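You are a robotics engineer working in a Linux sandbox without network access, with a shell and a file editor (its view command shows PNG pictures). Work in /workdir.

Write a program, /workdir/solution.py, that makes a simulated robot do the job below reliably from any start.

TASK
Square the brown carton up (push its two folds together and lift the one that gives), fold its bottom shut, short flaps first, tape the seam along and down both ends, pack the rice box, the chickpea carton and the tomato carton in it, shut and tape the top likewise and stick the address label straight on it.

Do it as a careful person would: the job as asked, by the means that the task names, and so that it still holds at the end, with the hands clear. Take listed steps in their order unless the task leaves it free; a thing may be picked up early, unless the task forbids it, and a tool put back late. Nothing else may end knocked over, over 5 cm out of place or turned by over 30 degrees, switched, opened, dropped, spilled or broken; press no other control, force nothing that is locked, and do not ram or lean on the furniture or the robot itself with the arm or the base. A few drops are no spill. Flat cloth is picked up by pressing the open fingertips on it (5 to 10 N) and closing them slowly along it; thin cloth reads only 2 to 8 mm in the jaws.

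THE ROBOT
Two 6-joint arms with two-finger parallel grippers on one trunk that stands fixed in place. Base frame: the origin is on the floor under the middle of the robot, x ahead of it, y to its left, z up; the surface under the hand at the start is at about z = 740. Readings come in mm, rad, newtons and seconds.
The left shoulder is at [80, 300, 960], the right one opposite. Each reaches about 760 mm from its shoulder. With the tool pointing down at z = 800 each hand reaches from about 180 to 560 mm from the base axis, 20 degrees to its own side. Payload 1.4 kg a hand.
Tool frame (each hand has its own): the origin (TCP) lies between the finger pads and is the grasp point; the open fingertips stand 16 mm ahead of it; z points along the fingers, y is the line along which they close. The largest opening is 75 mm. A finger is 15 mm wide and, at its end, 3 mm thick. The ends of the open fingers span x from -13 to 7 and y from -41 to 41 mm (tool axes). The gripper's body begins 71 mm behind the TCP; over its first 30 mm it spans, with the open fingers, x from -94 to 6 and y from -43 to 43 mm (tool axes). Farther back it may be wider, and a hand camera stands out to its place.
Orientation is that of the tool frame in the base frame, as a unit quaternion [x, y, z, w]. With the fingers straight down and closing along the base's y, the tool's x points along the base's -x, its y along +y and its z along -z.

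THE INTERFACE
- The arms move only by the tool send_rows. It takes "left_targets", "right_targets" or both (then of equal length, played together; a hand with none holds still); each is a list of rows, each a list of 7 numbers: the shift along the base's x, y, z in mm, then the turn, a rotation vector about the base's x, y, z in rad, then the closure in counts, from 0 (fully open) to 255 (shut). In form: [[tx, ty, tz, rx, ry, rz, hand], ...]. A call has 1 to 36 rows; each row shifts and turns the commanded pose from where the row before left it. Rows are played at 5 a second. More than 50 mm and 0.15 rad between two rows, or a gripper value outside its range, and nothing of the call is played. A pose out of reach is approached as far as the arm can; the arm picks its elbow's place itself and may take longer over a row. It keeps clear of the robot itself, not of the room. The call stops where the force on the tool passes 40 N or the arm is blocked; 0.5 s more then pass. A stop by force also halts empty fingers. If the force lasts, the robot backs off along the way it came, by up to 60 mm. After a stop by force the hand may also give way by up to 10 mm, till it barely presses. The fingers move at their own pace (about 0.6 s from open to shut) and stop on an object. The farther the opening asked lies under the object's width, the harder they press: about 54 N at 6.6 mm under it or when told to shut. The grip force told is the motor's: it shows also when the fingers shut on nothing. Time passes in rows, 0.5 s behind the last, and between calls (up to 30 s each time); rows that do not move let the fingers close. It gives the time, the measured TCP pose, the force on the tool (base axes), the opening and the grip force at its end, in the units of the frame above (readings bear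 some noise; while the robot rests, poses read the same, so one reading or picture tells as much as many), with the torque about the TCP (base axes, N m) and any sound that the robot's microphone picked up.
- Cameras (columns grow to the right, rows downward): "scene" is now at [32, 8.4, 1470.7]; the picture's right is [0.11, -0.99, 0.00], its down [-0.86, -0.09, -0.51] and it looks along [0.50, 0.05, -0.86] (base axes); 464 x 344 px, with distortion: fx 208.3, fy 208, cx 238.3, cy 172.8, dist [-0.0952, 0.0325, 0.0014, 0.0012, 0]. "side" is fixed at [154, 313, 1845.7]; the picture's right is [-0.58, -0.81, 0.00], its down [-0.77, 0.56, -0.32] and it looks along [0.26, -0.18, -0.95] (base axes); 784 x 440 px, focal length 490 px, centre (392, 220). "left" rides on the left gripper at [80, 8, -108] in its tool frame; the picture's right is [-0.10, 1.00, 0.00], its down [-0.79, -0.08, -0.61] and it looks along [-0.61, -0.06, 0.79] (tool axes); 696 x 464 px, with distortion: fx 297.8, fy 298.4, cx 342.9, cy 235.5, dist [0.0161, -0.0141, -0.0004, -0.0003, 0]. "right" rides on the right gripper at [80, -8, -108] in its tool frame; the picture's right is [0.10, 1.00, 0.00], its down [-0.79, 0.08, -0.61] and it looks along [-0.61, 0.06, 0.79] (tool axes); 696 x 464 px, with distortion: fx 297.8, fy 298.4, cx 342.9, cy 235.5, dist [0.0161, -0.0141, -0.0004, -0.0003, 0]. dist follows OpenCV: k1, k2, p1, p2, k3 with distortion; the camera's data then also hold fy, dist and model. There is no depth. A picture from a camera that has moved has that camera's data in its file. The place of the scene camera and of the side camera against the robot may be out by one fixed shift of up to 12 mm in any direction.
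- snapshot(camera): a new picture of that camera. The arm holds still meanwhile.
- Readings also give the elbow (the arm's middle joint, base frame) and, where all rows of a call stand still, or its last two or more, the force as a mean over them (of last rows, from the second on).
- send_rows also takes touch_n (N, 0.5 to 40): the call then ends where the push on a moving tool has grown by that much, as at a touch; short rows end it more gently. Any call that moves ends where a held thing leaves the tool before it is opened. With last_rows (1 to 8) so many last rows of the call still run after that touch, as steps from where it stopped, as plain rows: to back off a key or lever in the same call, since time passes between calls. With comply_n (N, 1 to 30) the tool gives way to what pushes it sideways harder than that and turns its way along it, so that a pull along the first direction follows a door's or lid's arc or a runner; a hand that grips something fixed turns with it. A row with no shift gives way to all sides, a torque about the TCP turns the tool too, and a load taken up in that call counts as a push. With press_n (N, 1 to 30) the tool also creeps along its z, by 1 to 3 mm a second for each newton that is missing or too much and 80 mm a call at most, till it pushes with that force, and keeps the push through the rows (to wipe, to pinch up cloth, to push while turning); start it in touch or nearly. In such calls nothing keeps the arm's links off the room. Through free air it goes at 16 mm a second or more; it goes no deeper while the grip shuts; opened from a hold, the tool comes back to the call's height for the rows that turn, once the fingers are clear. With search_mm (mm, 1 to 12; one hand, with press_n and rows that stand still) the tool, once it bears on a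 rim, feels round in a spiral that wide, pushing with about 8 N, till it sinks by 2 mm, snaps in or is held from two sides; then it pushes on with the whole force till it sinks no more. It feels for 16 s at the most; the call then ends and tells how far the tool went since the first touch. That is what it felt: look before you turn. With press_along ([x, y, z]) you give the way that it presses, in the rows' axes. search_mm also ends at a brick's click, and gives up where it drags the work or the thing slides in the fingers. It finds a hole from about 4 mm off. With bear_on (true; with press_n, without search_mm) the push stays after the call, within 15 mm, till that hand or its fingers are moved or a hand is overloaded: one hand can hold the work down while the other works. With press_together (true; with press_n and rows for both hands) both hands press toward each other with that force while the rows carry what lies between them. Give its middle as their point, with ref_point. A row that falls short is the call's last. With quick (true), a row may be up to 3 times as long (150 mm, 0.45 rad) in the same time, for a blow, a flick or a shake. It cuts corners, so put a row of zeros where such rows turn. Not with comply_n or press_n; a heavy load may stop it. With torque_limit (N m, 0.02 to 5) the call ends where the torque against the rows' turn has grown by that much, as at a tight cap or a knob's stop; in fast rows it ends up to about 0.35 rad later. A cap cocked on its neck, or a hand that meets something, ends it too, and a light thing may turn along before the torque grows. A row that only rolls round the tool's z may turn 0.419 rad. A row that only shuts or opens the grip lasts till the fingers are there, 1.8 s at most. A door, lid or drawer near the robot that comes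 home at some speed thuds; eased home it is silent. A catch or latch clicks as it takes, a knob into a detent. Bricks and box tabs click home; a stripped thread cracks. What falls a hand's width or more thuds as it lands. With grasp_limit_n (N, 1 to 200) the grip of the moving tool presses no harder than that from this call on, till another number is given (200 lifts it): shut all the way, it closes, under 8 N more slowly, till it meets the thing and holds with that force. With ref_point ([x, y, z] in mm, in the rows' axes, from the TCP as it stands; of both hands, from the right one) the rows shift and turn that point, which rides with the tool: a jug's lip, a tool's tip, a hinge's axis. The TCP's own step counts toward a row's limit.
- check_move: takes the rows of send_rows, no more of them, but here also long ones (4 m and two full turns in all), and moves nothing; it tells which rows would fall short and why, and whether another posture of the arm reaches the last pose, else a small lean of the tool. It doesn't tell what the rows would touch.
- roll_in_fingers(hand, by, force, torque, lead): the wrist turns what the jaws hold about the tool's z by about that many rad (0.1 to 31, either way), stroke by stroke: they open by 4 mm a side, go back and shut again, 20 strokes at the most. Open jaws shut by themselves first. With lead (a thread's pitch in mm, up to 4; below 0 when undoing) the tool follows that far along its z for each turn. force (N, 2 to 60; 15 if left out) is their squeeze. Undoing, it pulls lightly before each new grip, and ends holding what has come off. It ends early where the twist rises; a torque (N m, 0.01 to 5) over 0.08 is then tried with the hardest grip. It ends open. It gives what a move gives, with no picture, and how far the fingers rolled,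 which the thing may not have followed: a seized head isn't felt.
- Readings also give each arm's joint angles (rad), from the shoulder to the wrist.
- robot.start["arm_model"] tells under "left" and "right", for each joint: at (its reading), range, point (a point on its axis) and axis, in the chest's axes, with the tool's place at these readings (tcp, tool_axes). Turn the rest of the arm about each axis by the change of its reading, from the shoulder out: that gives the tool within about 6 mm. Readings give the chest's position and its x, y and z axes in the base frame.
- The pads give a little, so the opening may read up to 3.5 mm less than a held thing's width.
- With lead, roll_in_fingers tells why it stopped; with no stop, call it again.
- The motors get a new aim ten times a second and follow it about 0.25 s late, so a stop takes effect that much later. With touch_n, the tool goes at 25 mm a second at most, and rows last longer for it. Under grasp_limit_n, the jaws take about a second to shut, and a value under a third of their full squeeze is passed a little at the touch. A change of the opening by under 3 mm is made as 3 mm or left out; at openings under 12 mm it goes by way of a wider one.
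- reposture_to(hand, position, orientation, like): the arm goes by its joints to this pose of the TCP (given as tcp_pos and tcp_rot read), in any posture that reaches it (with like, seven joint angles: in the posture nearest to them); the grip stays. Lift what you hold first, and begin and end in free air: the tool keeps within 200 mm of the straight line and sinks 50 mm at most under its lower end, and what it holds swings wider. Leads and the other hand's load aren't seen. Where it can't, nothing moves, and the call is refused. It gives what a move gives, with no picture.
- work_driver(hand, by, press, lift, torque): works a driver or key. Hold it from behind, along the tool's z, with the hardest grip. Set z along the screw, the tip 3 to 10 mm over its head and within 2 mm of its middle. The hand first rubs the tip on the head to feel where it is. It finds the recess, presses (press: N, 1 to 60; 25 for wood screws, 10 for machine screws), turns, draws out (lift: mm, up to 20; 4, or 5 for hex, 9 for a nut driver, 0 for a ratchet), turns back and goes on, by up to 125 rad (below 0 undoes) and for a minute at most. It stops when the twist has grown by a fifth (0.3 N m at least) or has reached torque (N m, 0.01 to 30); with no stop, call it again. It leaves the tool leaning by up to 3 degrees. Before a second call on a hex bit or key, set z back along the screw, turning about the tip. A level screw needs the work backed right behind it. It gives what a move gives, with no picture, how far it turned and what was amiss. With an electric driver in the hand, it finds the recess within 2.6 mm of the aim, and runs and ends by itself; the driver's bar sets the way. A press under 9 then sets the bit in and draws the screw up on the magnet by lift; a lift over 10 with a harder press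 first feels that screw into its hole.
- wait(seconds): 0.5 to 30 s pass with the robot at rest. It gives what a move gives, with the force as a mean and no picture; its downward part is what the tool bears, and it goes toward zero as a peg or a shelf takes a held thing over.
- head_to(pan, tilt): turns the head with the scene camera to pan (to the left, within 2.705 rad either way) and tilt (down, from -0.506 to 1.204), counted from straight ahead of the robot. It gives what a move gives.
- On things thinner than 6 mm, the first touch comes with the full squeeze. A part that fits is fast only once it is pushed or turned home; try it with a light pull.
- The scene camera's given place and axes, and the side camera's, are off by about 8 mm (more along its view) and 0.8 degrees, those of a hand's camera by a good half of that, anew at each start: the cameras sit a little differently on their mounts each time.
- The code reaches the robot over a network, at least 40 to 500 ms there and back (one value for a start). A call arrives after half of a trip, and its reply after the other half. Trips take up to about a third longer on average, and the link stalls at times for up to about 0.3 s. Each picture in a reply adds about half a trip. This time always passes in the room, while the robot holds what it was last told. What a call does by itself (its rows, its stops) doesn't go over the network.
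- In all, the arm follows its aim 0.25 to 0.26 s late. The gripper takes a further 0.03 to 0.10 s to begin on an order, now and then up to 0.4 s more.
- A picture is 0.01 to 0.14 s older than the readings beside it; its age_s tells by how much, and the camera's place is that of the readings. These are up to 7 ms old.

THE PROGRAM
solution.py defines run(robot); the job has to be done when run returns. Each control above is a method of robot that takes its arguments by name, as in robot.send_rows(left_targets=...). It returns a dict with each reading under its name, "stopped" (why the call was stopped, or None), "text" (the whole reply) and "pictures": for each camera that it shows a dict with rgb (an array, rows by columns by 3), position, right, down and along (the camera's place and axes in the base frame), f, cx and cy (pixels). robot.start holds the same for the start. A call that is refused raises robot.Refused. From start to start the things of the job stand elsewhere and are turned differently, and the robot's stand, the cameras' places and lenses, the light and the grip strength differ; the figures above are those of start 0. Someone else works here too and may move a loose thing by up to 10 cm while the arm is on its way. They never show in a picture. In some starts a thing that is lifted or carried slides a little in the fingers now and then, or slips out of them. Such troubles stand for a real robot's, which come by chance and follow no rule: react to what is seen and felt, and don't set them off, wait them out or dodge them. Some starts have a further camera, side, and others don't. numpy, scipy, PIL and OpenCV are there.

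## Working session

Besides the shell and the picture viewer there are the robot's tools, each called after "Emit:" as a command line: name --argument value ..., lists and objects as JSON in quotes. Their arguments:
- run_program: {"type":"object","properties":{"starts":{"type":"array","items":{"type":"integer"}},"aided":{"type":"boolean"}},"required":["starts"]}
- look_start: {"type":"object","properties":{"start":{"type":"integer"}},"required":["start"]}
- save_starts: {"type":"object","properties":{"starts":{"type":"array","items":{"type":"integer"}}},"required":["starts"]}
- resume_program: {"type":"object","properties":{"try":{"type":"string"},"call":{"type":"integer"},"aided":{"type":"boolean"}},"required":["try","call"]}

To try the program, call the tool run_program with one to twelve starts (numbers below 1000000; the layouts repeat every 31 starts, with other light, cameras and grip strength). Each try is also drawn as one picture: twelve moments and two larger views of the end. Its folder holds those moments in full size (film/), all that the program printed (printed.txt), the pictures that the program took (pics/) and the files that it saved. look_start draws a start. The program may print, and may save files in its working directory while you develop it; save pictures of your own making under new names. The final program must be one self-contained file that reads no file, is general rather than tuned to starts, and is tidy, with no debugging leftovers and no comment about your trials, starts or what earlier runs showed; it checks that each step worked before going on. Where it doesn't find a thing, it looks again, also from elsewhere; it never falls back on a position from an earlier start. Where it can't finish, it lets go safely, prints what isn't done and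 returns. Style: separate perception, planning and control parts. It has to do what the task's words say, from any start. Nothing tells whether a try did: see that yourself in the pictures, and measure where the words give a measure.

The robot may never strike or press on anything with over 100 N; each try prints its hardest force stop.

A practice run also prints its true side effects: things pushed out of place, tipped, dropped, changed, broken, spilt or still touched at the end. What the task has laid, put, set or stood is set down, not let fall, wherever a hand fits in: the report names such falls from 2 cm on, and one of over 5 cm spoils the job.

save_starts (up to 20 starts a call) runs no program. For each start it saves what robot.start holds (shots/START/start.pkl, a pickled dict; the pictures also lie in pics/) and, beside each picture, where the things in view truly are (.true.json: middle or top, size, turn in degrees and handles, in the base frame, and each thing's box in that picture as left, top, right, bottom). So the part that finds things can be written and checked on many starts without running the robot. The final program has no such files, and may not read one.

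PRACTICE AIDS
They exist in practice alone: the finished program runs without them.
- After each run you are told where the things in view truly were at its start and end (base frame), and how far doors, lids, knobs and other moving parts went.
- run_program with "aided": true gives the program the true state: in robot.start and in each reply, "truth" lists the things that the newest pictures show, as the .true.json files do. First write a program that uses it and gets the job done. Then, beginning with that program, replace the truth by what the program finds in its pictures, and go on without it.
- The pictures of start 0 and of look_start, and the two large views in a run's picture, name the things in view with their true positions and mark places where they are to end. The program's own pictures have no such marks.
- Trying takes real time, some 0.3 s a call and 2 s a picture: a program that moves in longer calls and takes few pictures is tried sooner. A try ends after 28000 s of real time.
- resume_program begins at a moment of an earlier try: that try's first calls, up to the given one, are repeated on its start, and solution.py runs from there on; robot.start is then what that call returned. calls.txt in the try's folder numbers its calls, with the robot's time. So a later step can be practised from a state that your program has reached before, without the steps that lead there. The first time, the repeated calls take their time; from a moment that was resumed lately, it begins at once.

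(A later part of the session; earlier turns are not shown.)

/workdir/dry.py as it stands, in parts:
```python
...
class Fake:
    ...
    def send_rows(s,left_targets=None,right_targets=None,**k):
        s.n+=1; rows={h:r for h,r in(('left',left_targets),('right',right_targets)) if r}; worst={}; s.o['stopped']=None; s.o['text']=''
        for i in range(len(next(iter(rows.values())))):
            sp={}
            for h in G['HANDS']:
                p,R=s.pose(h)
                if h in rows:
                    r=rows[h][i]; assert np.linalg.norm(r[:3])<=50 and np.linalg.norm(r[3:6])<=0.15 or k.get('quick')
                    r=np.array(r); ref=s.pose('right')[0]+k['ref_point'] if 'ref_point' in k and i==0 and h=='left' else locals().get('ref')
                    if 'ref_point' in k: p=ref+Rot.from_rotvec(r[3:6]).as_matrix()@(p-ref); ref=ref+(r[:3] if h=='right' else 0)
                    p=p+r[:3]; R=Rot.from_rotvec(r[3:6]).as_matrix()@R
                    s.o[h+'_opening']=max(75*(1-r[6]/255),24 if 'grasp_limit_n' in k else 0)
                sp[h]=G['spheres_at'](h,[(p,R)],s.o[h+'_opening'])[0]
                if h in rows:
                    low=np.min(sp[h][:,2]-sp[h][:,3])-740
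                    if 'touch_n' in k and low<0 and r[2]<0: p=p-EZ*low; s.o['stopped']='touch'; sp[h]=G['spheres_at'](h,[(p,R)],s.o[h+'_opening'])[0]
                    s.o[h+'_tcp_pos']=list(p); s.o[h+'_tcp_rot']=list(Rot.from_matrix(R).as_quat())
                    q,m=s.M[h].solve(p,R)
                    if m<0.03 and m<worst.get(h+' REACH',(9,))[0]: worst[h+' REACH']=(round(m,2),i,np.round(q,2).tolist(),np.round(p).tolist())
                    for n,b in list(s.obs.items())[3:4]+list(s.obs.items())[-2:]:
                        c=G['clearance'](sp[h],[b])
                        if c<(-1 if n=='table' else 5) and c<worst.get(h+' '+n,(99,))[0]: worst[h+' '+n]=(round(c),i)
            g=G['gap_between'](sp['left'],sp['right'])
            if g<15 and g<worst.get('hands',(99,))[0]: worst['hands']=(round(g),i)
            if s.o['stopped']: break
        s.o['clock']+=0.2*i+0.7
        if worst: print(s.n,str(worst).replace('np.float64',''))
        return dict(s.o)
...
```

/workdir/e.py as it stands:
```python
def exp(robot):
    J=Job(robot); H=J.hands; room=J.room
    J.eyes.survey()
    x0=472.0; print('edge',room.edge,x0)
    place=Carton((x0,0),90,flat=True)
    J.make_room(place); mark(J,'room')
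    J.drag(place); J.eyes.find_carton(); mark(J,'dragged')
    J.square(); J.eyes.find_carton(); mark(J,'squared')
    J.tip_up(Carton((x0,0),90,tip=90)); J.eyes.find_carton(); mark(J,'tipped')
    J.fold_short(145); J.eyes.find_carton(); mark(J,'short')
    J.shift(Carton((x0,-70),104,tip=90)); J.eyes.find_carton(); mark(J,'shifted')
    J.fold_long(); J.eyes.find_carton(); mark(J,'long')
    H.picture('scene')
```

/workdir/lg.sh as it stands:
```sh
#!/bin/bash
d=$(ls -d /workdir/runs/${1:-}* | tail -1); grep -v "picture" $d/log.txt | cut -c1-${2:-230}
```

```bash
cd /workdir && for s in 20 0 7; do echo "#### $s"; ./lg.sh "*start$s" 190 | grep -v '^ *[0-9]* t *[0-9]' | grep -v best | sed 's/np.float64//g' | awk '/MARK.*room/{f=1} f'; done
```

```text
#### 20
=== MARK 29 room
   level {'left': (-1.3262709122155911), 'right': (1.4737290877843634)}
     bbf=0 btf=0 bw=178 fbf=0 ftf=0 lbf=0 ltf=0 lw=2 | inside [440 -12 828] y-90 t | 
   carton [484. -12. 747.] 90.0 was [472.   0. 747.] 90
=== MARK 38 dragged
   drift {'left': array([-1.1, 27.6,  6.9]), 'right': array([ 1.7, 20.7, -2.3])} -0.013708498984783546 span 416.9502283047899
   span 412.3 [-1.4 -1.9  0.3] [0.  2.4 0.3]
   span 409.0 [-2.1 -3.   1.3] [-1.3  3.3 -0.9]
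   span 403.8 [-2.5 -4.   1.4] [-2.   5.7  1.7]
   span 397.0 [-3.  -5.2  2.3] [-2.2  8.7  4.6]
     bbf=0 btf=0 bw=160 fbf=0 ftf=0 lbf=0 ltf=0 lw=19 rbf=0 | inside [439  16 828] y-90 t | 
   span 380.8 [-2.4 -0.  -0.2] [-1.3  1.2 -3.3]
   span 293.3 [-3.   0.7 -0.7] [-3.   5.1  6. ]
     bbf=0 btf=0 bw=90 fbf=0 ftf=0 lbf=0 ltf=0 lw=90 rbf=0 rtf=0 | inside [443  15 830] y-90 t | 
     bbf=0 btf=0 bw=91 fbf=0 ftf=0 lbf=0 ltf=0 lw=88 rbf=0 rtf=0 | inside [443  15 830] y-90 t | 
     bbf=0 btf=0 bw=92 fbf=0 ftf=0 lbf=0 ltf=0 lw=87 rbf=0 rtf=0 | inside [442  17 828] y-90 t | 
     bbf=0 btf=-2 bw=45 fbf=0 ftf=0 ltf=5 lw=135 rbf=0 rtf=0 rw=135 | inside [442  -1 828] y-92 t | 
     bbf=0 btf=-1 bw=105 fbf=0 ftf=0 lbf=0 ltf=1 lw=74 rbf=0 rtf=0 | inside [442  -7 828] y-92 t | 
     bbf=0 btf=-1 bw=105 fbf=0 ftf=0 lbf=0 ltf=1 lw=74 rbf=0 rtf=0 | inside [442  -7 828] y-92 t | 
   carton [486.  -31.  828.5] 88.0 was [482.9  15.6 828.5] 90.0
=== MARK 65 squared
     bbf=0 btf=-1 bw=96 fbf=0 ftf=0 lbf=0 ltf=1 lw=83 rbf=0 rtf=0 | inside [442 -22 828] y-92 t | 
        [487 -24 742]0 b[486 -43 914] l[490  89 828]
   gap 4.528269611709476
     bbf=0 btf=0 bw=91 fbf=1 ftf=0 lbf=0 ltf=1 lw=88 rbf=0 rtf=0 | inside [446   1 829] y-90 t | 
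        [490   1 742]0 b[491  -3 916] l[491 121 829]
     bbf=0 btf=0 bw=91 fbf=1 ftf=0 lbf=0 ltf=1 lw=88 rbf=0 rtf=0 | inside [446   1 828] y-90 t | 
        [491   1 742]0 b[491  -3 915] l[491 121 829]
     bbf=0 btf=0 bw=103 fbf=1 lbf=0 ltf=1 lw=76 rbf=0 rtf=0 | inside [446   1 828] y-90 t | 
        [491   1 742]0 b[490 -39 911] l[491 103 827]
     bbf=0 btf=0 bw=103 fbf=1 lbf=0 ltf=1 lw=76 rbf=0 rtf=0 | inside [446   1 828] y-90 t | 
   carton [490.5 -19.  875.5] 90.0 was [472.    0.  875.5] 90
=== MARK 78 tipped
     bbf=0 btf=0 bw=136 fbf=1 ftf=0 lbf=0 ltf=1 lw=43 rbf=0 | inside [447  50 828] y-91 t | 
        [491  49 742]0 b[490 -73 863] l[492 109 804]
     bbf=0 btf=0 bw=136 fbf=1 ftf=0 lbf=0 ltf=1 lw=43 rbf=0 | inside [447  50 828] y-91 t | 
        [491  50 742]0 b[490 -73 863] l[492 109 804]
     bbf=0 btf=0 bw=136 fbf=1 ftf=0 lbf=0 ltf=1 lw=43 rbf=0 | inside [447  50 828] y-91 t | 
   carton [490.5 -11.5 875.5] 89.0 was [490.5 -19.  875.5] 90.0
=== MARK 87 short
     bbf=0 btf=0 bw=136 fbf=1 ftf=0 lbf=0 ltf=1 lw=43 rbf=0 | inside [447  50 828] y-91 t | 
        [491  50 742]0 b[490 -73 863] l[492 109 804]
   gap -20.205817773570487
     bbf=0 btf=0 bw=136 fbf=1 ftf=0 lbf=0 ltf=1 lw=43 rbf=0 | inside [447  50 828] y-91 t | 
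        [491  50 742]0 b[490 -73 863] l[492 109 804]
     bbf=0 btf=0 bw=136 fbf=1 ftf=0 lbf=0 ltf=1 lw=43 rbf=0 | inside [447  50 828] y-91 t | 
        [491  50 742]0 b[490 -73 863] l[492 109 804]
     bbf=0 btf=0 bw=136 fbf=1 ftf=0 lbf=0 ltf=1 lw=43 rbf=0 | inside [447  50 828] y-91 t | 
   carton [490.5 -11.5 875.5] 89.0 was [472.  -70.  875.5] 104
=== MARK 97 shifted
     bbf=0 btf=0 bw=136 fbf=1 ftf=0 lbf=0 ltf=1 lw=43 rbf=0 | inside [447  50 828] y-91 t | 
        [491  50 742]0 b[490 -73 863] l[492 109 804]
     bbf=0 btf=0 bw=136 fbf=1 ftf=0 lbf=0 ltf=1 lw=43 rbf=0 | inside [447  50 828] y-91 t | 
        [491  50 742]0 b[490 -73 863] l[492 109 804]
     bbf=0 btf=0 bw=136 fbf=1 ftf=0 lbf=0 ltf=1 lw=43 rbf=0 | inside [447  50 828] y-91 t | 
   carton [490.5 -11.5 875.5] 89.0 was [490.5 -11.5 875.5] 89.0
=== MARK 104 long
#### 0
=== MARK 29 room
   level {'left': (-3.326270912215591), 'right': (2.3737290877843407)}
     bbf=0 btf=0 bw=178 fbf=0 ftf=0 lbf=0 ltf=0 lw=2 | inside [413  19 828] y-91 t | 
   carton [458.  18. 747.] 89.0 was [472.   0. 747.] 90
=== MARK 38 dragged
   drift {'left': array([-1.4, 26.2,  1.5]), 'right': array([-0.4, 22.3,  1.3])} 4.886291501015307 span 413.93768273219234
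   span 409.4 [-1.6 -1.8  0.2] [0.  2.6 0.1]
   span 407.0 [-2.9 -2.7  0.5] [0.9 3.  0.4]
   span 402.1 [-3.2 -3.7  0.7] [0.5 5.3 0.9]
   span 397.0 [-3.9 -4.8  1.4] [0.6 7.3 4.4]
     bbf=0 btf=0 bw=160 fbf=0 ftf=0 lbf=0 ltf=0 lw=19 rbf=0 | inside [410  43 829] y-89 t | 
   span 380.9 [-2.8 -0.6  0.1] [ 0.9  0.6 -1.5]
   span 295.2 [-2.4  0.   0.1] [-0.7  3.   3.5]
     bbf=0 btf=0 bw=89 fbf=0 ftf=0 lbf=0 ltf=0 lw=90 rbf=0 rtf=0 | inside [410  43 830] y-89 t | 
     bbf=0 btf=0 bw=90 fbf=0 ftf=0 lbf=0 ltf=0 lw=89 rbf=0 rtf=0 | inside [410  43 830] y-89 t | 
     bbf=0 btf=0 bw=91 fbf=0 ftf=0 lbf=0 ltf=0 lw=88 rbf=0 rtf=0 | inside [409  44 828] y-89 t | 
     bbf=0 btf=0 bw=46 fbf=0 ftf=0 ltf=0 lw=133 rbf=0 rtf=0 rw=133 | inside [409  44 828] y-89 t | 
     bbf=0 btf=0 bw=111 fbf=0 ftf=0 lbf=0 ltf=0 lw=69 rbf=0 | inside [409  44 828] y-89 t | 
     bbf=0 btf=0 bw=111 fbf=0 ftf=0 lbf=0 ltf=0 lw=69 rbf=0 | inside [409  44 828] y-89 t | 
   carton [454.5  14.  828.5] 91.0 was [456.6  44.2 828.5] 89.0
=== MARK 65 squared
     bbf=0 btf=0 bw=105 fbf=0 ftf=0 lbf=0 ltf=0 lw=74 rbf=0 rtf=0 | inside [411  34 828] y-89 t | 
        [456  35 742]0 b[456 -10 909] l[454 134 826]
   gap 9.073742872235954
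     bbf=0 btf=0 bw=105 fbf=0 ftf=0 lbf=0 ltf=0 lw=74 rbf=0 | inside [412  37 828] y-86 t | 
        [457  40 742]0 b[460  -6 909] l[451 138 826]
     bbf=0 btf=0 bw=106 fbf=0 ftf=0 lbf=0 ltf=0 lw=73 rbf=0 | inside [412  37 828] y-86 t | 
        [457  40 742]0 b[460  -9 908] l[451 137 826]
     bbf=0 btf=0 bw=111 fbf=0 ftf=0 lbf=0 ltf=0 lw=69 rbf=0 | inside [412  37 828] y-86 t | 
        [457  40 742]0 b[461 -21 904] l[451 131 824]
     bbf=0 btf=0 bw=111 fbf=0 ftf=0 lbf=0 ltf=0 lw=69 rbf=0 | inside [412  37 828] y-86 t | 
   carton [459.    9.5 875.5] 94.0 was [472.    0.  875.5] 90
=== MARK 78 tipped
     bbf=0 btf=0 bw=133 fbf=0 ftf=0 lbf=0 ltf=0 lw=46 rbf=0 | inside [413  65 828] y-86 t | 
        [457  68 742]0 b[466 -49 868] l[452 131 806]
     bbf=0 btf=0 bw=133 fbf=0 ftf=0 lbf=0 ltf=0 lw=46 rbf=0 | inside [413  65 828] y-86 t | 
        [457  68 742]0 b[466 -49 868] l[452 131 806]
     bbf=0 btf=0 bw=133 fbf=0 ftf=0 lbf=0 ltf=0 lw=46 rbf=0 | inside [413  65 828] y-86 t | 
   carton [461.5   9.5 875.5] 94.0 was [459.    9.5 875.5] 94.0
=== MARK 87 short
     bbf=0 btf=0 bw=133 fbf=0 ftf=0 lbf=0 ltf=0 lw=46 rbf=0 | inside [413  65 828] y-86 t | 
        [457  68 742]0 b[466 -49 868] l[452 131 806]
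   gap -19.662206091764773
     bbf=0 btf=0 bw=133 fbf=0 ftf=0 lbf=0 ltf=0 lw=46 rbf=0 | inside [413  65 828] y-86 t | 
        [457  68 742]0 b[466 -49 868] l[452 131 806]
     bbf=0 btf=0 bw=133 fbf=0 ftf=0 lbf=0 ltf=0 lw=46 rbf=0 | inside [413  65 828] y-86 t | 
        [457  68 742]0 b[466 -49 868] l[452 131 806]
     bbf=0 btf=0 bw=133 fbf=0 ftf=0 lbf=0 ltf=0 lw=46 rbf=0 | inside [413  65 828] y-86 t | 
   carton [461.5   9.5 875.5] 94.0 was [472.  -70.  875.5] 104
=== MARK 97 shifted
     bbf=0 btf=0 bw=140 fbf=0 ftf=0 lbf=1 ltf=0 lw=39 rbf=0 | inside [408  65 828] y-83 t | 
        [452  70 742]0 b[468 -60 854] l[446 125 799]
     bbf=0 btf=0 bw=140 fbf=0 ftf=0 lbf=1 ltf=0 lw=39 rbf=0 | inside [408  65 828] y-83 t | 
        [452  70 742]0 b[468 -60 854] l[446 125 799]
     bbf=0 btf=0 bw=140 fbf=0 ftf=0 lbf=1 ltf=0 lw=39 rbf=0 | inside [408  65 828] y-83 t | 
   carton [460.    5.  875.5] 97.0 was [461.5   9.5 875.5] 94.0
=== MARK 104 long
#### 7
```

```bash
cd /workdir && wc -l src/*.py dev.py e.py
```

```text
  122 src/00_base.py
   45 src/05_camera.py
  138 src/10_shapes.py
   72 src/12_things.py
  216 src/15_plans.py
  123 src/20_control.py
  199 src/30_job.py
  111 dev.py
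   13 e.py
 1039 total
```

```bash
cd /workdir && cat src/00_base.py src/05_camera.py src/10_shapes.py src/12_things.py
```

```text
import itertools

import cv2
import numpy as np
from scipy.sparse.csgraph import dijkstra
from scipy.spatial.transform import Rotation as Rot

HANDS = ("left", "right")
SIDE = {"left": 1.0, "right": -1.0}
EX, EY, EZ = np.eye(3)
TABLE = 740.0
TIP = np.array([1.0, 0.0, 16.0])  # the fingertips in the tool frame


class Failure(Exception):
    """A step that could not be finished."""


def vec(*a):
    return np.array(a, float)


def unit(v):
    v = np.asarray(v, float)
    return v / np.linalg.norm(v)


def turn(axis, deg):
    """Rotation matrix about an axis."""
    return Rot.from_rotvec(unit(axis) * np.radians(deg)).as_matrix()


def frame(z, y):
    """Tool orientation with the fingers along z, closing as nearly as can be along y."""
    z = unit(z)
    y = unit(np.asarray(y, float) - z * np.dot(y, z))
    return np.column_stack([np.cross(y, z), y, z])


def frame_zx(z, x):
    """Tool orientation with the fingers along z and the camera's side towards x."""
    return frame(z, np.cross(z, x))


def rotvec(R):
    return Rot.from_matrix(R).as_rotvec()


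def wrap(deg, period=360.0):
    return (deg + period / 2) % period - period / 2


class ArmModel:
    """Closed-form kinematics of one arm, elbow up."""
    RANGE = np.array([[-2.583, 2.583], [-1.536, 2.059], [0.035, 3.054],
                      [-1.536, 1.536], [0.035, 3.107], [-2.059, 2.059]])
    UPPER, FORE, BEND = 264.0, float(np.hypot(245.0, 60.0)), float(np.arctan2(60.0, 245.0))
    SPRING = np.array([330.0, 330.0, 330.0, 13.5, 13.3, 9.5])  # N m per rad

    def __init__(self, hand):
        self.base = vec(60.0, 300.0 * SIDE[hand], 960.0)

    def solve(self, p, R):
        """Joint angles, and the least distance to a joint's end (rad; below 0: out of reach)."""
        x, z = R[:, 0], R[:, 2]
        wrist = p - 166.3 * z - 44.0 * x
        d = wrist - self.base
        q1 = np.arctan2(d[1], d[0])
        r, t = vec(np.cos(q1), np.sin(q1), 0), vec(-np.sin(q1), np.cos(q1), 0)
        pitch = np.arctan2(z @ r, z[2]) % (2 * np.pi)
        a = np.sin(pitch) * r + np.cos(pitch) * EZ
        q5 = np.pi / 2 + np.arcsin(np.clip(z @ t, -1, 1))
        x0 = np.cos(pitch) * r - np.sin(pitch) * EZ
        q6 = np.arctan2(-x0 @ R[:, 1], x0 @ x)
        j4 = wrist - 74.0 * a
        shoulder = self.base + 20.0 * r
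        e = j4 - shoulder
        dist = np.linalg.norm(e)
        c = (dist ** 2 - self.UPPER ** 2 - self.FORE ** 2) / (2 * self.UPPER * self.FORE)
        bend = np.arccos(np.clip(c, -1, 1))
        q2 = np.arctan2(e @ r, e[2]) - np.arctan2(self.FORE * np.sin(bend), self.UPPER + self.FORE * np.cos(bend))
        q3 = bend + self.BEND
        q = vec(q1, q2, q3, pitch - q2 - q3, q5, q6)
        margin = min(np.min(q - self.RANGE[:, 0]), np.min(self.RANGE[:, 1] - q),
                     (self.UPPER + self.FORE - 3 - dist) / 100.0)
        return q, margin

    def margin(self, p, R):
        return self.solve(p, R)[1]

    def links(self, q):
        """Tool position and orientation, elbow, fourth joint and wrist at joint angles (any leading shape)."""
        q = np.moveaxis(np.asarray(q, float), -1, 0)[..., None]
        r, t = np.cos(q[0]) * EX + np.sin(q[0]) * EY, np.cos(q[0]) * EY - np.sin(q[0]) * EX
        along = lambda angle: np.sin(angle) * r + np.cos(angle) * EZ
        elbow = self.base + 20 * r + self.UPPER * along(q[1])
        j4 = elbow + self.FORE * along(q[1] + q[2] - self.BEND)
        a, b = along(q[1] + q[2] + q[3]), along(q[1] + q[2] + q[3] + np.pi / 2)
        wrist = j4 + 74 * a
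        z, c = np.sin(q[4]) * a - np.cos(q[4]) * t, np.cos(q[4]) * a + np.sin(q[4]) * t
        x, y = np.cos(q[5]) * b + np.sin(q[5]) * c, np.cos(q[5]) * c - np.sin(q[5]) * b
        return wrist + 166.3 * z + 44 * x, np.stack([x, y, z], -1), elbow, j4, wrist

    def place(self, q):
        """The tool pose at these joint angles."""
        return self.links(q)[:2]

    def joints(self, pose):
        return np.clip(self.solve(*pose[:2])[0], self.RANGE[:, 0], self.RANGE[:, 1])

    def pushing(self, p, R, loads):
        """The pose to command so that the soft arm, at (p, R), exerts forces at points of the tool frame."""
        if not loads:
            return p, R
        q = self.solve(p, R)[0]
        ps, Rs = self.place(q + np.vstack([np.zeros(6), np.eye(6) * 1e-5]))
        torque = np.zeros(6)
        for force, local in loads:
            points = ps + Rs @ np.asarray(local, float)
            torque += (points[1:] - points[0]) @ force / 1e-2
        p1, R1 = self.place(q + torque / self.SPRING)
        return p + p1 - ps[0], R1 @ Rs[0].T @ R


# ---------------------------------------------------------------- perception: cameras

class View:
    """One picture with its camera's place and lens."""

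    def __init__(self, pic):
        self.rgb = np.ascontiguousarray(pic["rgb"])
        self.origin = np.array(pic["position"], float)
        self.axes = Rot.from_matrix(np.column_stack([pic["right"], pic["down"], pic["along"]])).as_matrix()
        self.K = np.array([[pic["f"], 0, pic["cx"]], [0, pic.get("fy", pic["f"]), pic["cy"]], [0, 0, 1.0]])
        self.dist = np.array(pic.get("dist", np.zeros(5)), float)

    def project(self, points):
        """Pixels of base-frame points (any leading shape)."""
        c = (np.asarray(points, float) - self.origin) @ self.axes
        depth = np.maximum(c[..., 2], 1e-3)
        x, y = np.clip(c[..., 0] / depth, -2.2, 2.2), np.clip(c[..., 1] / depth, -2.2, 2.2)
        k1, k2, p1, p2, k3 = self.dist
        r2 = x * x + y * y
        gain = 1 + r2 * (k1 + r2 * (k2 + r2 * k3))
        u = x * gain + 2 * p1 * x * y + p2 * (r2 + 2 * x * x)
        v = y * gain + p1 * (r2 + 2 * y * y) + 2 * p2 * x * y
        return np.stack([self.K[0, 0] * u + self.K[0, 2], self.K[1, 1] * v + self.K[1, 2]], -1)

    def rays(self, pixels):
        pixels = np.asarray(pixels, float)
        n = cv2.undistortPoints(pixels.reshape(-1, 1, 2), self.K, self.dist).reshape(-1, 2)
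        return (np.column_stack([n, np.ones(len(n))]) @ self.axes.T).reshape(pixels.shape[:-1] + (3,))

    def on_plane(self, pixels, height, normal=EZ):
        """Where the pixels' rays meet the plane normal . p = height."""
        d = self.rays(pixels)
        return self.origin + d * ((height - self.origin @ normal) / (d @ normal))[..., None]

    def sample(self, points, image=None):
        """The picture's values at a grid of base-frame points."""
        uv = self.project(points).astype(np.float32)
        return cv2.remap(self.rgb if image is None else image, uv[..., 0], uv[..., 1], cv2.INTER_LINEAR)


def grid(origin, row_step, column_step, rows, columns):
    r, c = np.mgrid[:rows, :columns]
    return np.asarray(origin, float) + r[..., None] * row_step + c[..., None] * column_step


# ---------------------------------------------------------------- planning: shapes and clearance

class Box:
    """An oriented box; axes is a rotation matrix or a heading in degrees."""

    def __init__(self, centre, size, axes=0.0):
        self.centre, self.half = np.array(centre, float), np.array(size, float) / 2
        self.axes = turn(EZ, axes) if np.isscalar(axes) else axes

    @property
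    def pose(self):
        return self.centre, self.axes

    def distance(self, points):
        d = np.abs((points - self.centre) @ self.axes) - self.half
        return np.linalg.norm(np.maximum(d, 0), axis=-1) + np.minimum(d.max(-1), 0)

    def corners(self):
        return self.centre + (np.array(list(itertools.product((-1, 1), repeat=3))) * self.half) @ self.axes.T

    def moved(self, pose):
        """This box, given in the frame of a pose, in the base frame."""
        return Box(pose[0] + pose[1] @ self.centre, 2 * self.half, pose[1] @ self.axes)

    def spheres(self):
        """Rows of centre and radius that fill the box."""
        r = np.clip(self.half.min(), 10, 22)
        spans = [np.linspace(-max(h - r, 0), max(h - r, 0), int(np.ceil(h / r))) for h in self.half]
        centres = self.centre + np.array(list(itertools.product(*spans))) @ self.axes.T
        return np.column_stack([centres, np.full(len(centres), r * 1.1)])


def compose(pose, local):
    return pose[0] + pose[1] @ local[0], pose[1] @ local[1]


def inverse(pose):
    return -pose[1].T @ pose[0], pose[1].T


def raised(pose, height):
    return pose[0] + EZ * height, pose[1]


def tool_at(R, point, local=TIP):
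    """The tool pose that puts a point of the tool frame at a point of the base frame."""
    return np.asarray(point, float) - R @ np.asarray(local, float), R


def heading(direction):
    return np.degrees(np.arctan2(direction[1], direction[0]))


# Spheres (x, y, z, radius) in the tool frame; a finger's y counts outward from its pad.
FINGER = np.array([[1, 1.5, 14, 2], [-7, 2, 8, 2.5], [1, 4, 2, 5], [-15, 3, -3, 4], [-2, 7, -12, 8],
                   [-22, 6, -14, 7], [-5, 11, -28, 11], [-26, 11, -30, 11], [-46, 9, -33, 10], [-66, 9, -43, 10],
                   [-84, 9, -47, 9], [-6, 13, -45, 12], [-30, 13, -46, 12], [-55, 13, -48, 11]], float)
PALM = np.array([[x, y, -65, 13] for x in (-7, -32, -56, -81) for y in (-30, 0, 30)]
                + [[-44, 0, z, 29] for z in (-95, -120, -145, -166)] + [[-80, 0, -88, 17]]
                + [[x, 0, -116, 9] for x in (0, 20, 40, 60)] + [[85, 0, -113, 19]], float)
NOTHING = np.zeros((0, 4))
ARM = {h: ArmModel(h) for h in HANDS}


def arm_spheres(hand, q, opening, held=NOTHING):
    """Spheres that fill a hand, what it holds, its wrist and forearm, at joint angles (any leading shape)."""
    p, R, elbow, j4, wrist = ARM[hand].links(q)
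    outer = FINGER + vec(0, opening / 2, 0, 0)
    local = np.vstack([outer, outer * vec(1, -1, 1, 1), PALM, held])
    across = np.cross(EZ, wrist - ARM[hand].base)
    back = np.cross((wrist - j4) / 74, across / np.linalg.norm(across, axis=-1, keepdims=True))
    links = [wrist + 45 * back, wrist + 68 * back, (wrist + j4) / 2 + 35 * back] + \
            [j4 + (elbow - j4) * k for k in np.linspace(0, 1, 6)]
    centres = np.concatenate([p[..., None, :] + local[:, :3] @ np.swapaxes(R, -1, -2), np.stack(links, -2)], -2)
    radii = np.concatenate([local[:, 3], [33, 33, 30, 42, 42, 42, 42, 45, 48]])
    return np.concatenate([centres, np.broadcast_to(radii[:, None], centres.shape[:-1] + (1,))], -1)


def spheres_at(hand, poses, opening, held=NOTHING):
    return arm_spheres(hand, [ARM[hand].joints(pose) for pose in poses], opening, held)


def reach(hand, poses):
    """The least joint margin over these poses."""
    return min(ARM[hand].margin(*pose[:2]) for pose in poses)


def clearance(spheres, boxes):
    return min([np.min(b.distance(spheres[..., :3]) - spheres[..., 3]) for b in boxes] + [1e3])


def gap_between(one, other):
    """Least gap between two sets of spheres, for each leading index."""
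    d = np.linalg.norm(one[..., :, None, :3] - other[..., None, :, :3], axis=-1)
    return np.min(d - one[..., :, None, 3] - other[..., None, :, 3], axis=(-1, -2))


def route(hand, start, end, opening, held, boxes, other, room=40.0):
    """Joint angles from start to end that keep clear of the boxes and of the other arm's spheres."""
    def gaps(q):
        s = arm_spheres(hand, q, opening, held)
        return np.stack([np.min(b.distance(s[..., :3]) - s[..., 3], -1) for b in boxes] + [gap_between(s, other)], -1)

    def line(a, b):
        return np.linspace(a, b, int(np.abs(b - a).max() / 0.07) + 2)

    limits, ends = ARM[hand].RANGE, np.array([start, end])
    at_ends = gaps(ends) - 2

    def free(q):
        away = np.abs(q[:, None] - ends).max(-1)[..., None] * 60
        return np.all(gaps(q) >= np.minimum(room, np.min(at_ends + away, 1)), -1)

    if free(line(start, end)).all():
        return line(start, end)[1:]
    rng = np.random.default_rng(0)
    around = start + (end - start) * rng.choice([0, 0.5, 1], (420, 1))
    nodes = around + rng.normal(size=(420, 6)) * vec(0.6, 0.6, 0.6, 1, 0.7, 0.7) * rng.uniform(0.1, 1, (420, 1))
    nodes = np.clip(nodes, limits[:, 0] + 0.12, limits[:, 1] - 0.12)
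    nodes = np.vstack([ends, nodes[free(nodes)]])
    cost = np.linalg.norm((nodes[:, None] - nodes) * vec(1, 1, 1, 0.6, 0.5, 0.3), axis=-1) ** 1.2 + 0.15
    passed = set()
    for _ in range(600):
        before, path = dijkstra(cost, indices=1, return_predecessors=True)[1], [0]
        if before[0] < 0:
            break
        while path[-1] != 1:
            path.append(before[path[-1]])
        for edge in zip(path, path[1:]):
            if edge not in passed and not free(line(nodes[edge[0]], nodes[edge[1]])).all():
                cost[edge] = cost[edge[::-1]] = 0
                break
            passed.add(edge)
        else:
            return np.vstack([line(nodes[i], nodes[j])[1:] for i, j in zip(path, path[1:])])
    return route(hand, start, end, opening, held, boxes, other, room - 15) if room > 20 else None


# ---------------------------------------------------------------- planning: the things of the job

ITEMS = {"rice box": (135, 56, 40), "chickpea carton": (125, 56, 42), "tomato carton": (95, 54, 38)}
GUN, FEEDER = "tape gun", "label feeder"

# The gun's frame, as it lies: x to its nose, z up, the origin in the middle of its outline.
GUN_PARTS = [Box((-89, -17, 0), (128, 26, 36)), Box((36, 7.5, 0), (104, 104, 58)), Box((112, -30, 0), (82, 62, 58))]
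GUN_HEIGHT, GUN_WEIGHT, GUN_MASS_CENTRE = 29.0, 4.4, vec(20, 0, 0)
ROLLER, ROLLER_RADIUS = vec(141.5, -50.5, 0), 12.0

# The feeder in the frame of the label that lies on it: y away from the label's free end.
LABEL = (76.0, 114.0)
FEEDER_HEIGHT = 75.0
FEEDER_PARTS = [Box((0, 26, -37.5), (120, 118, 75)), Box((0, 0, 0), LABEL + (3,))]


class Carton:
    """The carton's measures and where it is. Its frame: x along the seams, y from its top to its bottom."""
    LENGTH, WIDTH, BOARD, FLAP = 240.0, 170.0, 3.5, 85.0
    SHORT_HINGE, LONG_HINGE = 47.0, 50.5

    def __init__(self, xy, psi, tip=0.0, flat=False, shut=0):
        """psi: heading of its x. tip: 0 on its side, 90 bottom up, -90 upright. shut: how many ends are."""
        self.psi, self.tip, self.flat, self.shut = psi, tip, flat, shut
        self.left = turn(EZ, psi)[:, 0]
        self.ahead = np.cross(self.left, EZ)
        self.axes = turn(EZ, psi) @ turn(EX, tip)
        bottom, top = (self.LONG_HINGE + (self.BOARD if shut > k else self.FLAP) for k in (0, 1))
        if flat:
            self.local = Box((-self.WIDTH / 2, 0, 0), (self.LENGTH + self.WIDTH, bottom + top, 14))
        else:
            self.local = Box((0, (bottom - top) / 2, 0),
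                             (self.LENGTH + 2 * self.BOARD, bottom + top, self.WIDTH + 2 * self.BOARD))
        self.centre = vec(xy[0], xy[1], TABLE - np.min(self.local.corners() @ self.axes[2]))
        self.pose = self.centre, self.axes
        self.box = self.local.moved(self.pose)
        self.rim = self.centre[2] + self.LONG_HINGE + self.BOARD  # the upper face when it stands shut

    def but(self, **changes):
        return Carton(**{**dict(xy=self.centre, psi=self.psi, tip=self.tip, flat=self.flat, shut=self.shut), **changes})

    def point(self, left, ahead, height):
        """A point by its offsets from the carton's middle and its height in the base frame."""
        return self.centre * vec(1, 1, 0) + self.left * left + self.ahead * ahead + EZ * height


class Room:
    """Where everything is believed to be."""
    FIXED = [Box((800, 0, TABLE - 100), (1200, 2400, 200)), Box((0, 0, 835), (260, 900, 80)),
             Box((0, 0, 1200), (110, 110, 700)), Box((60, 300, 930), (110, 110, 130)), Box((60, -300, 930), (110, 110, 130))]

    def __init__(self):
        self.poses = {}
        self.carton = None
        self.edge = 250.0

    @staticmethod
    def parts(name):
        return {GUN: GUN_PARTS, FEEDER: FEEDER_PARTS}.get(name) or [Box((0, 0, 0), ITEMS[name])]

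    def boxes(self, *without):
        """The obstacles but for the named ones."""
        found = [part.moved(pose) for name, pose in self.poses.items() if name not in without for part in self.parts(name)]
        if "carton" not in without:
            found += [self.carton.box if self.carton else Box((600, 0, TABLE), (800, 1600, 160))]
        back = Box((self.edge + 600, -50, TABLE + 200), (400, 560, 400))
        return found + [back] + self.FIXED[("table" in without):]

    def spheres(self, name, pose):
        return np.vstack([part.moved(pose).spheres() for part in self.parts(name)])
```

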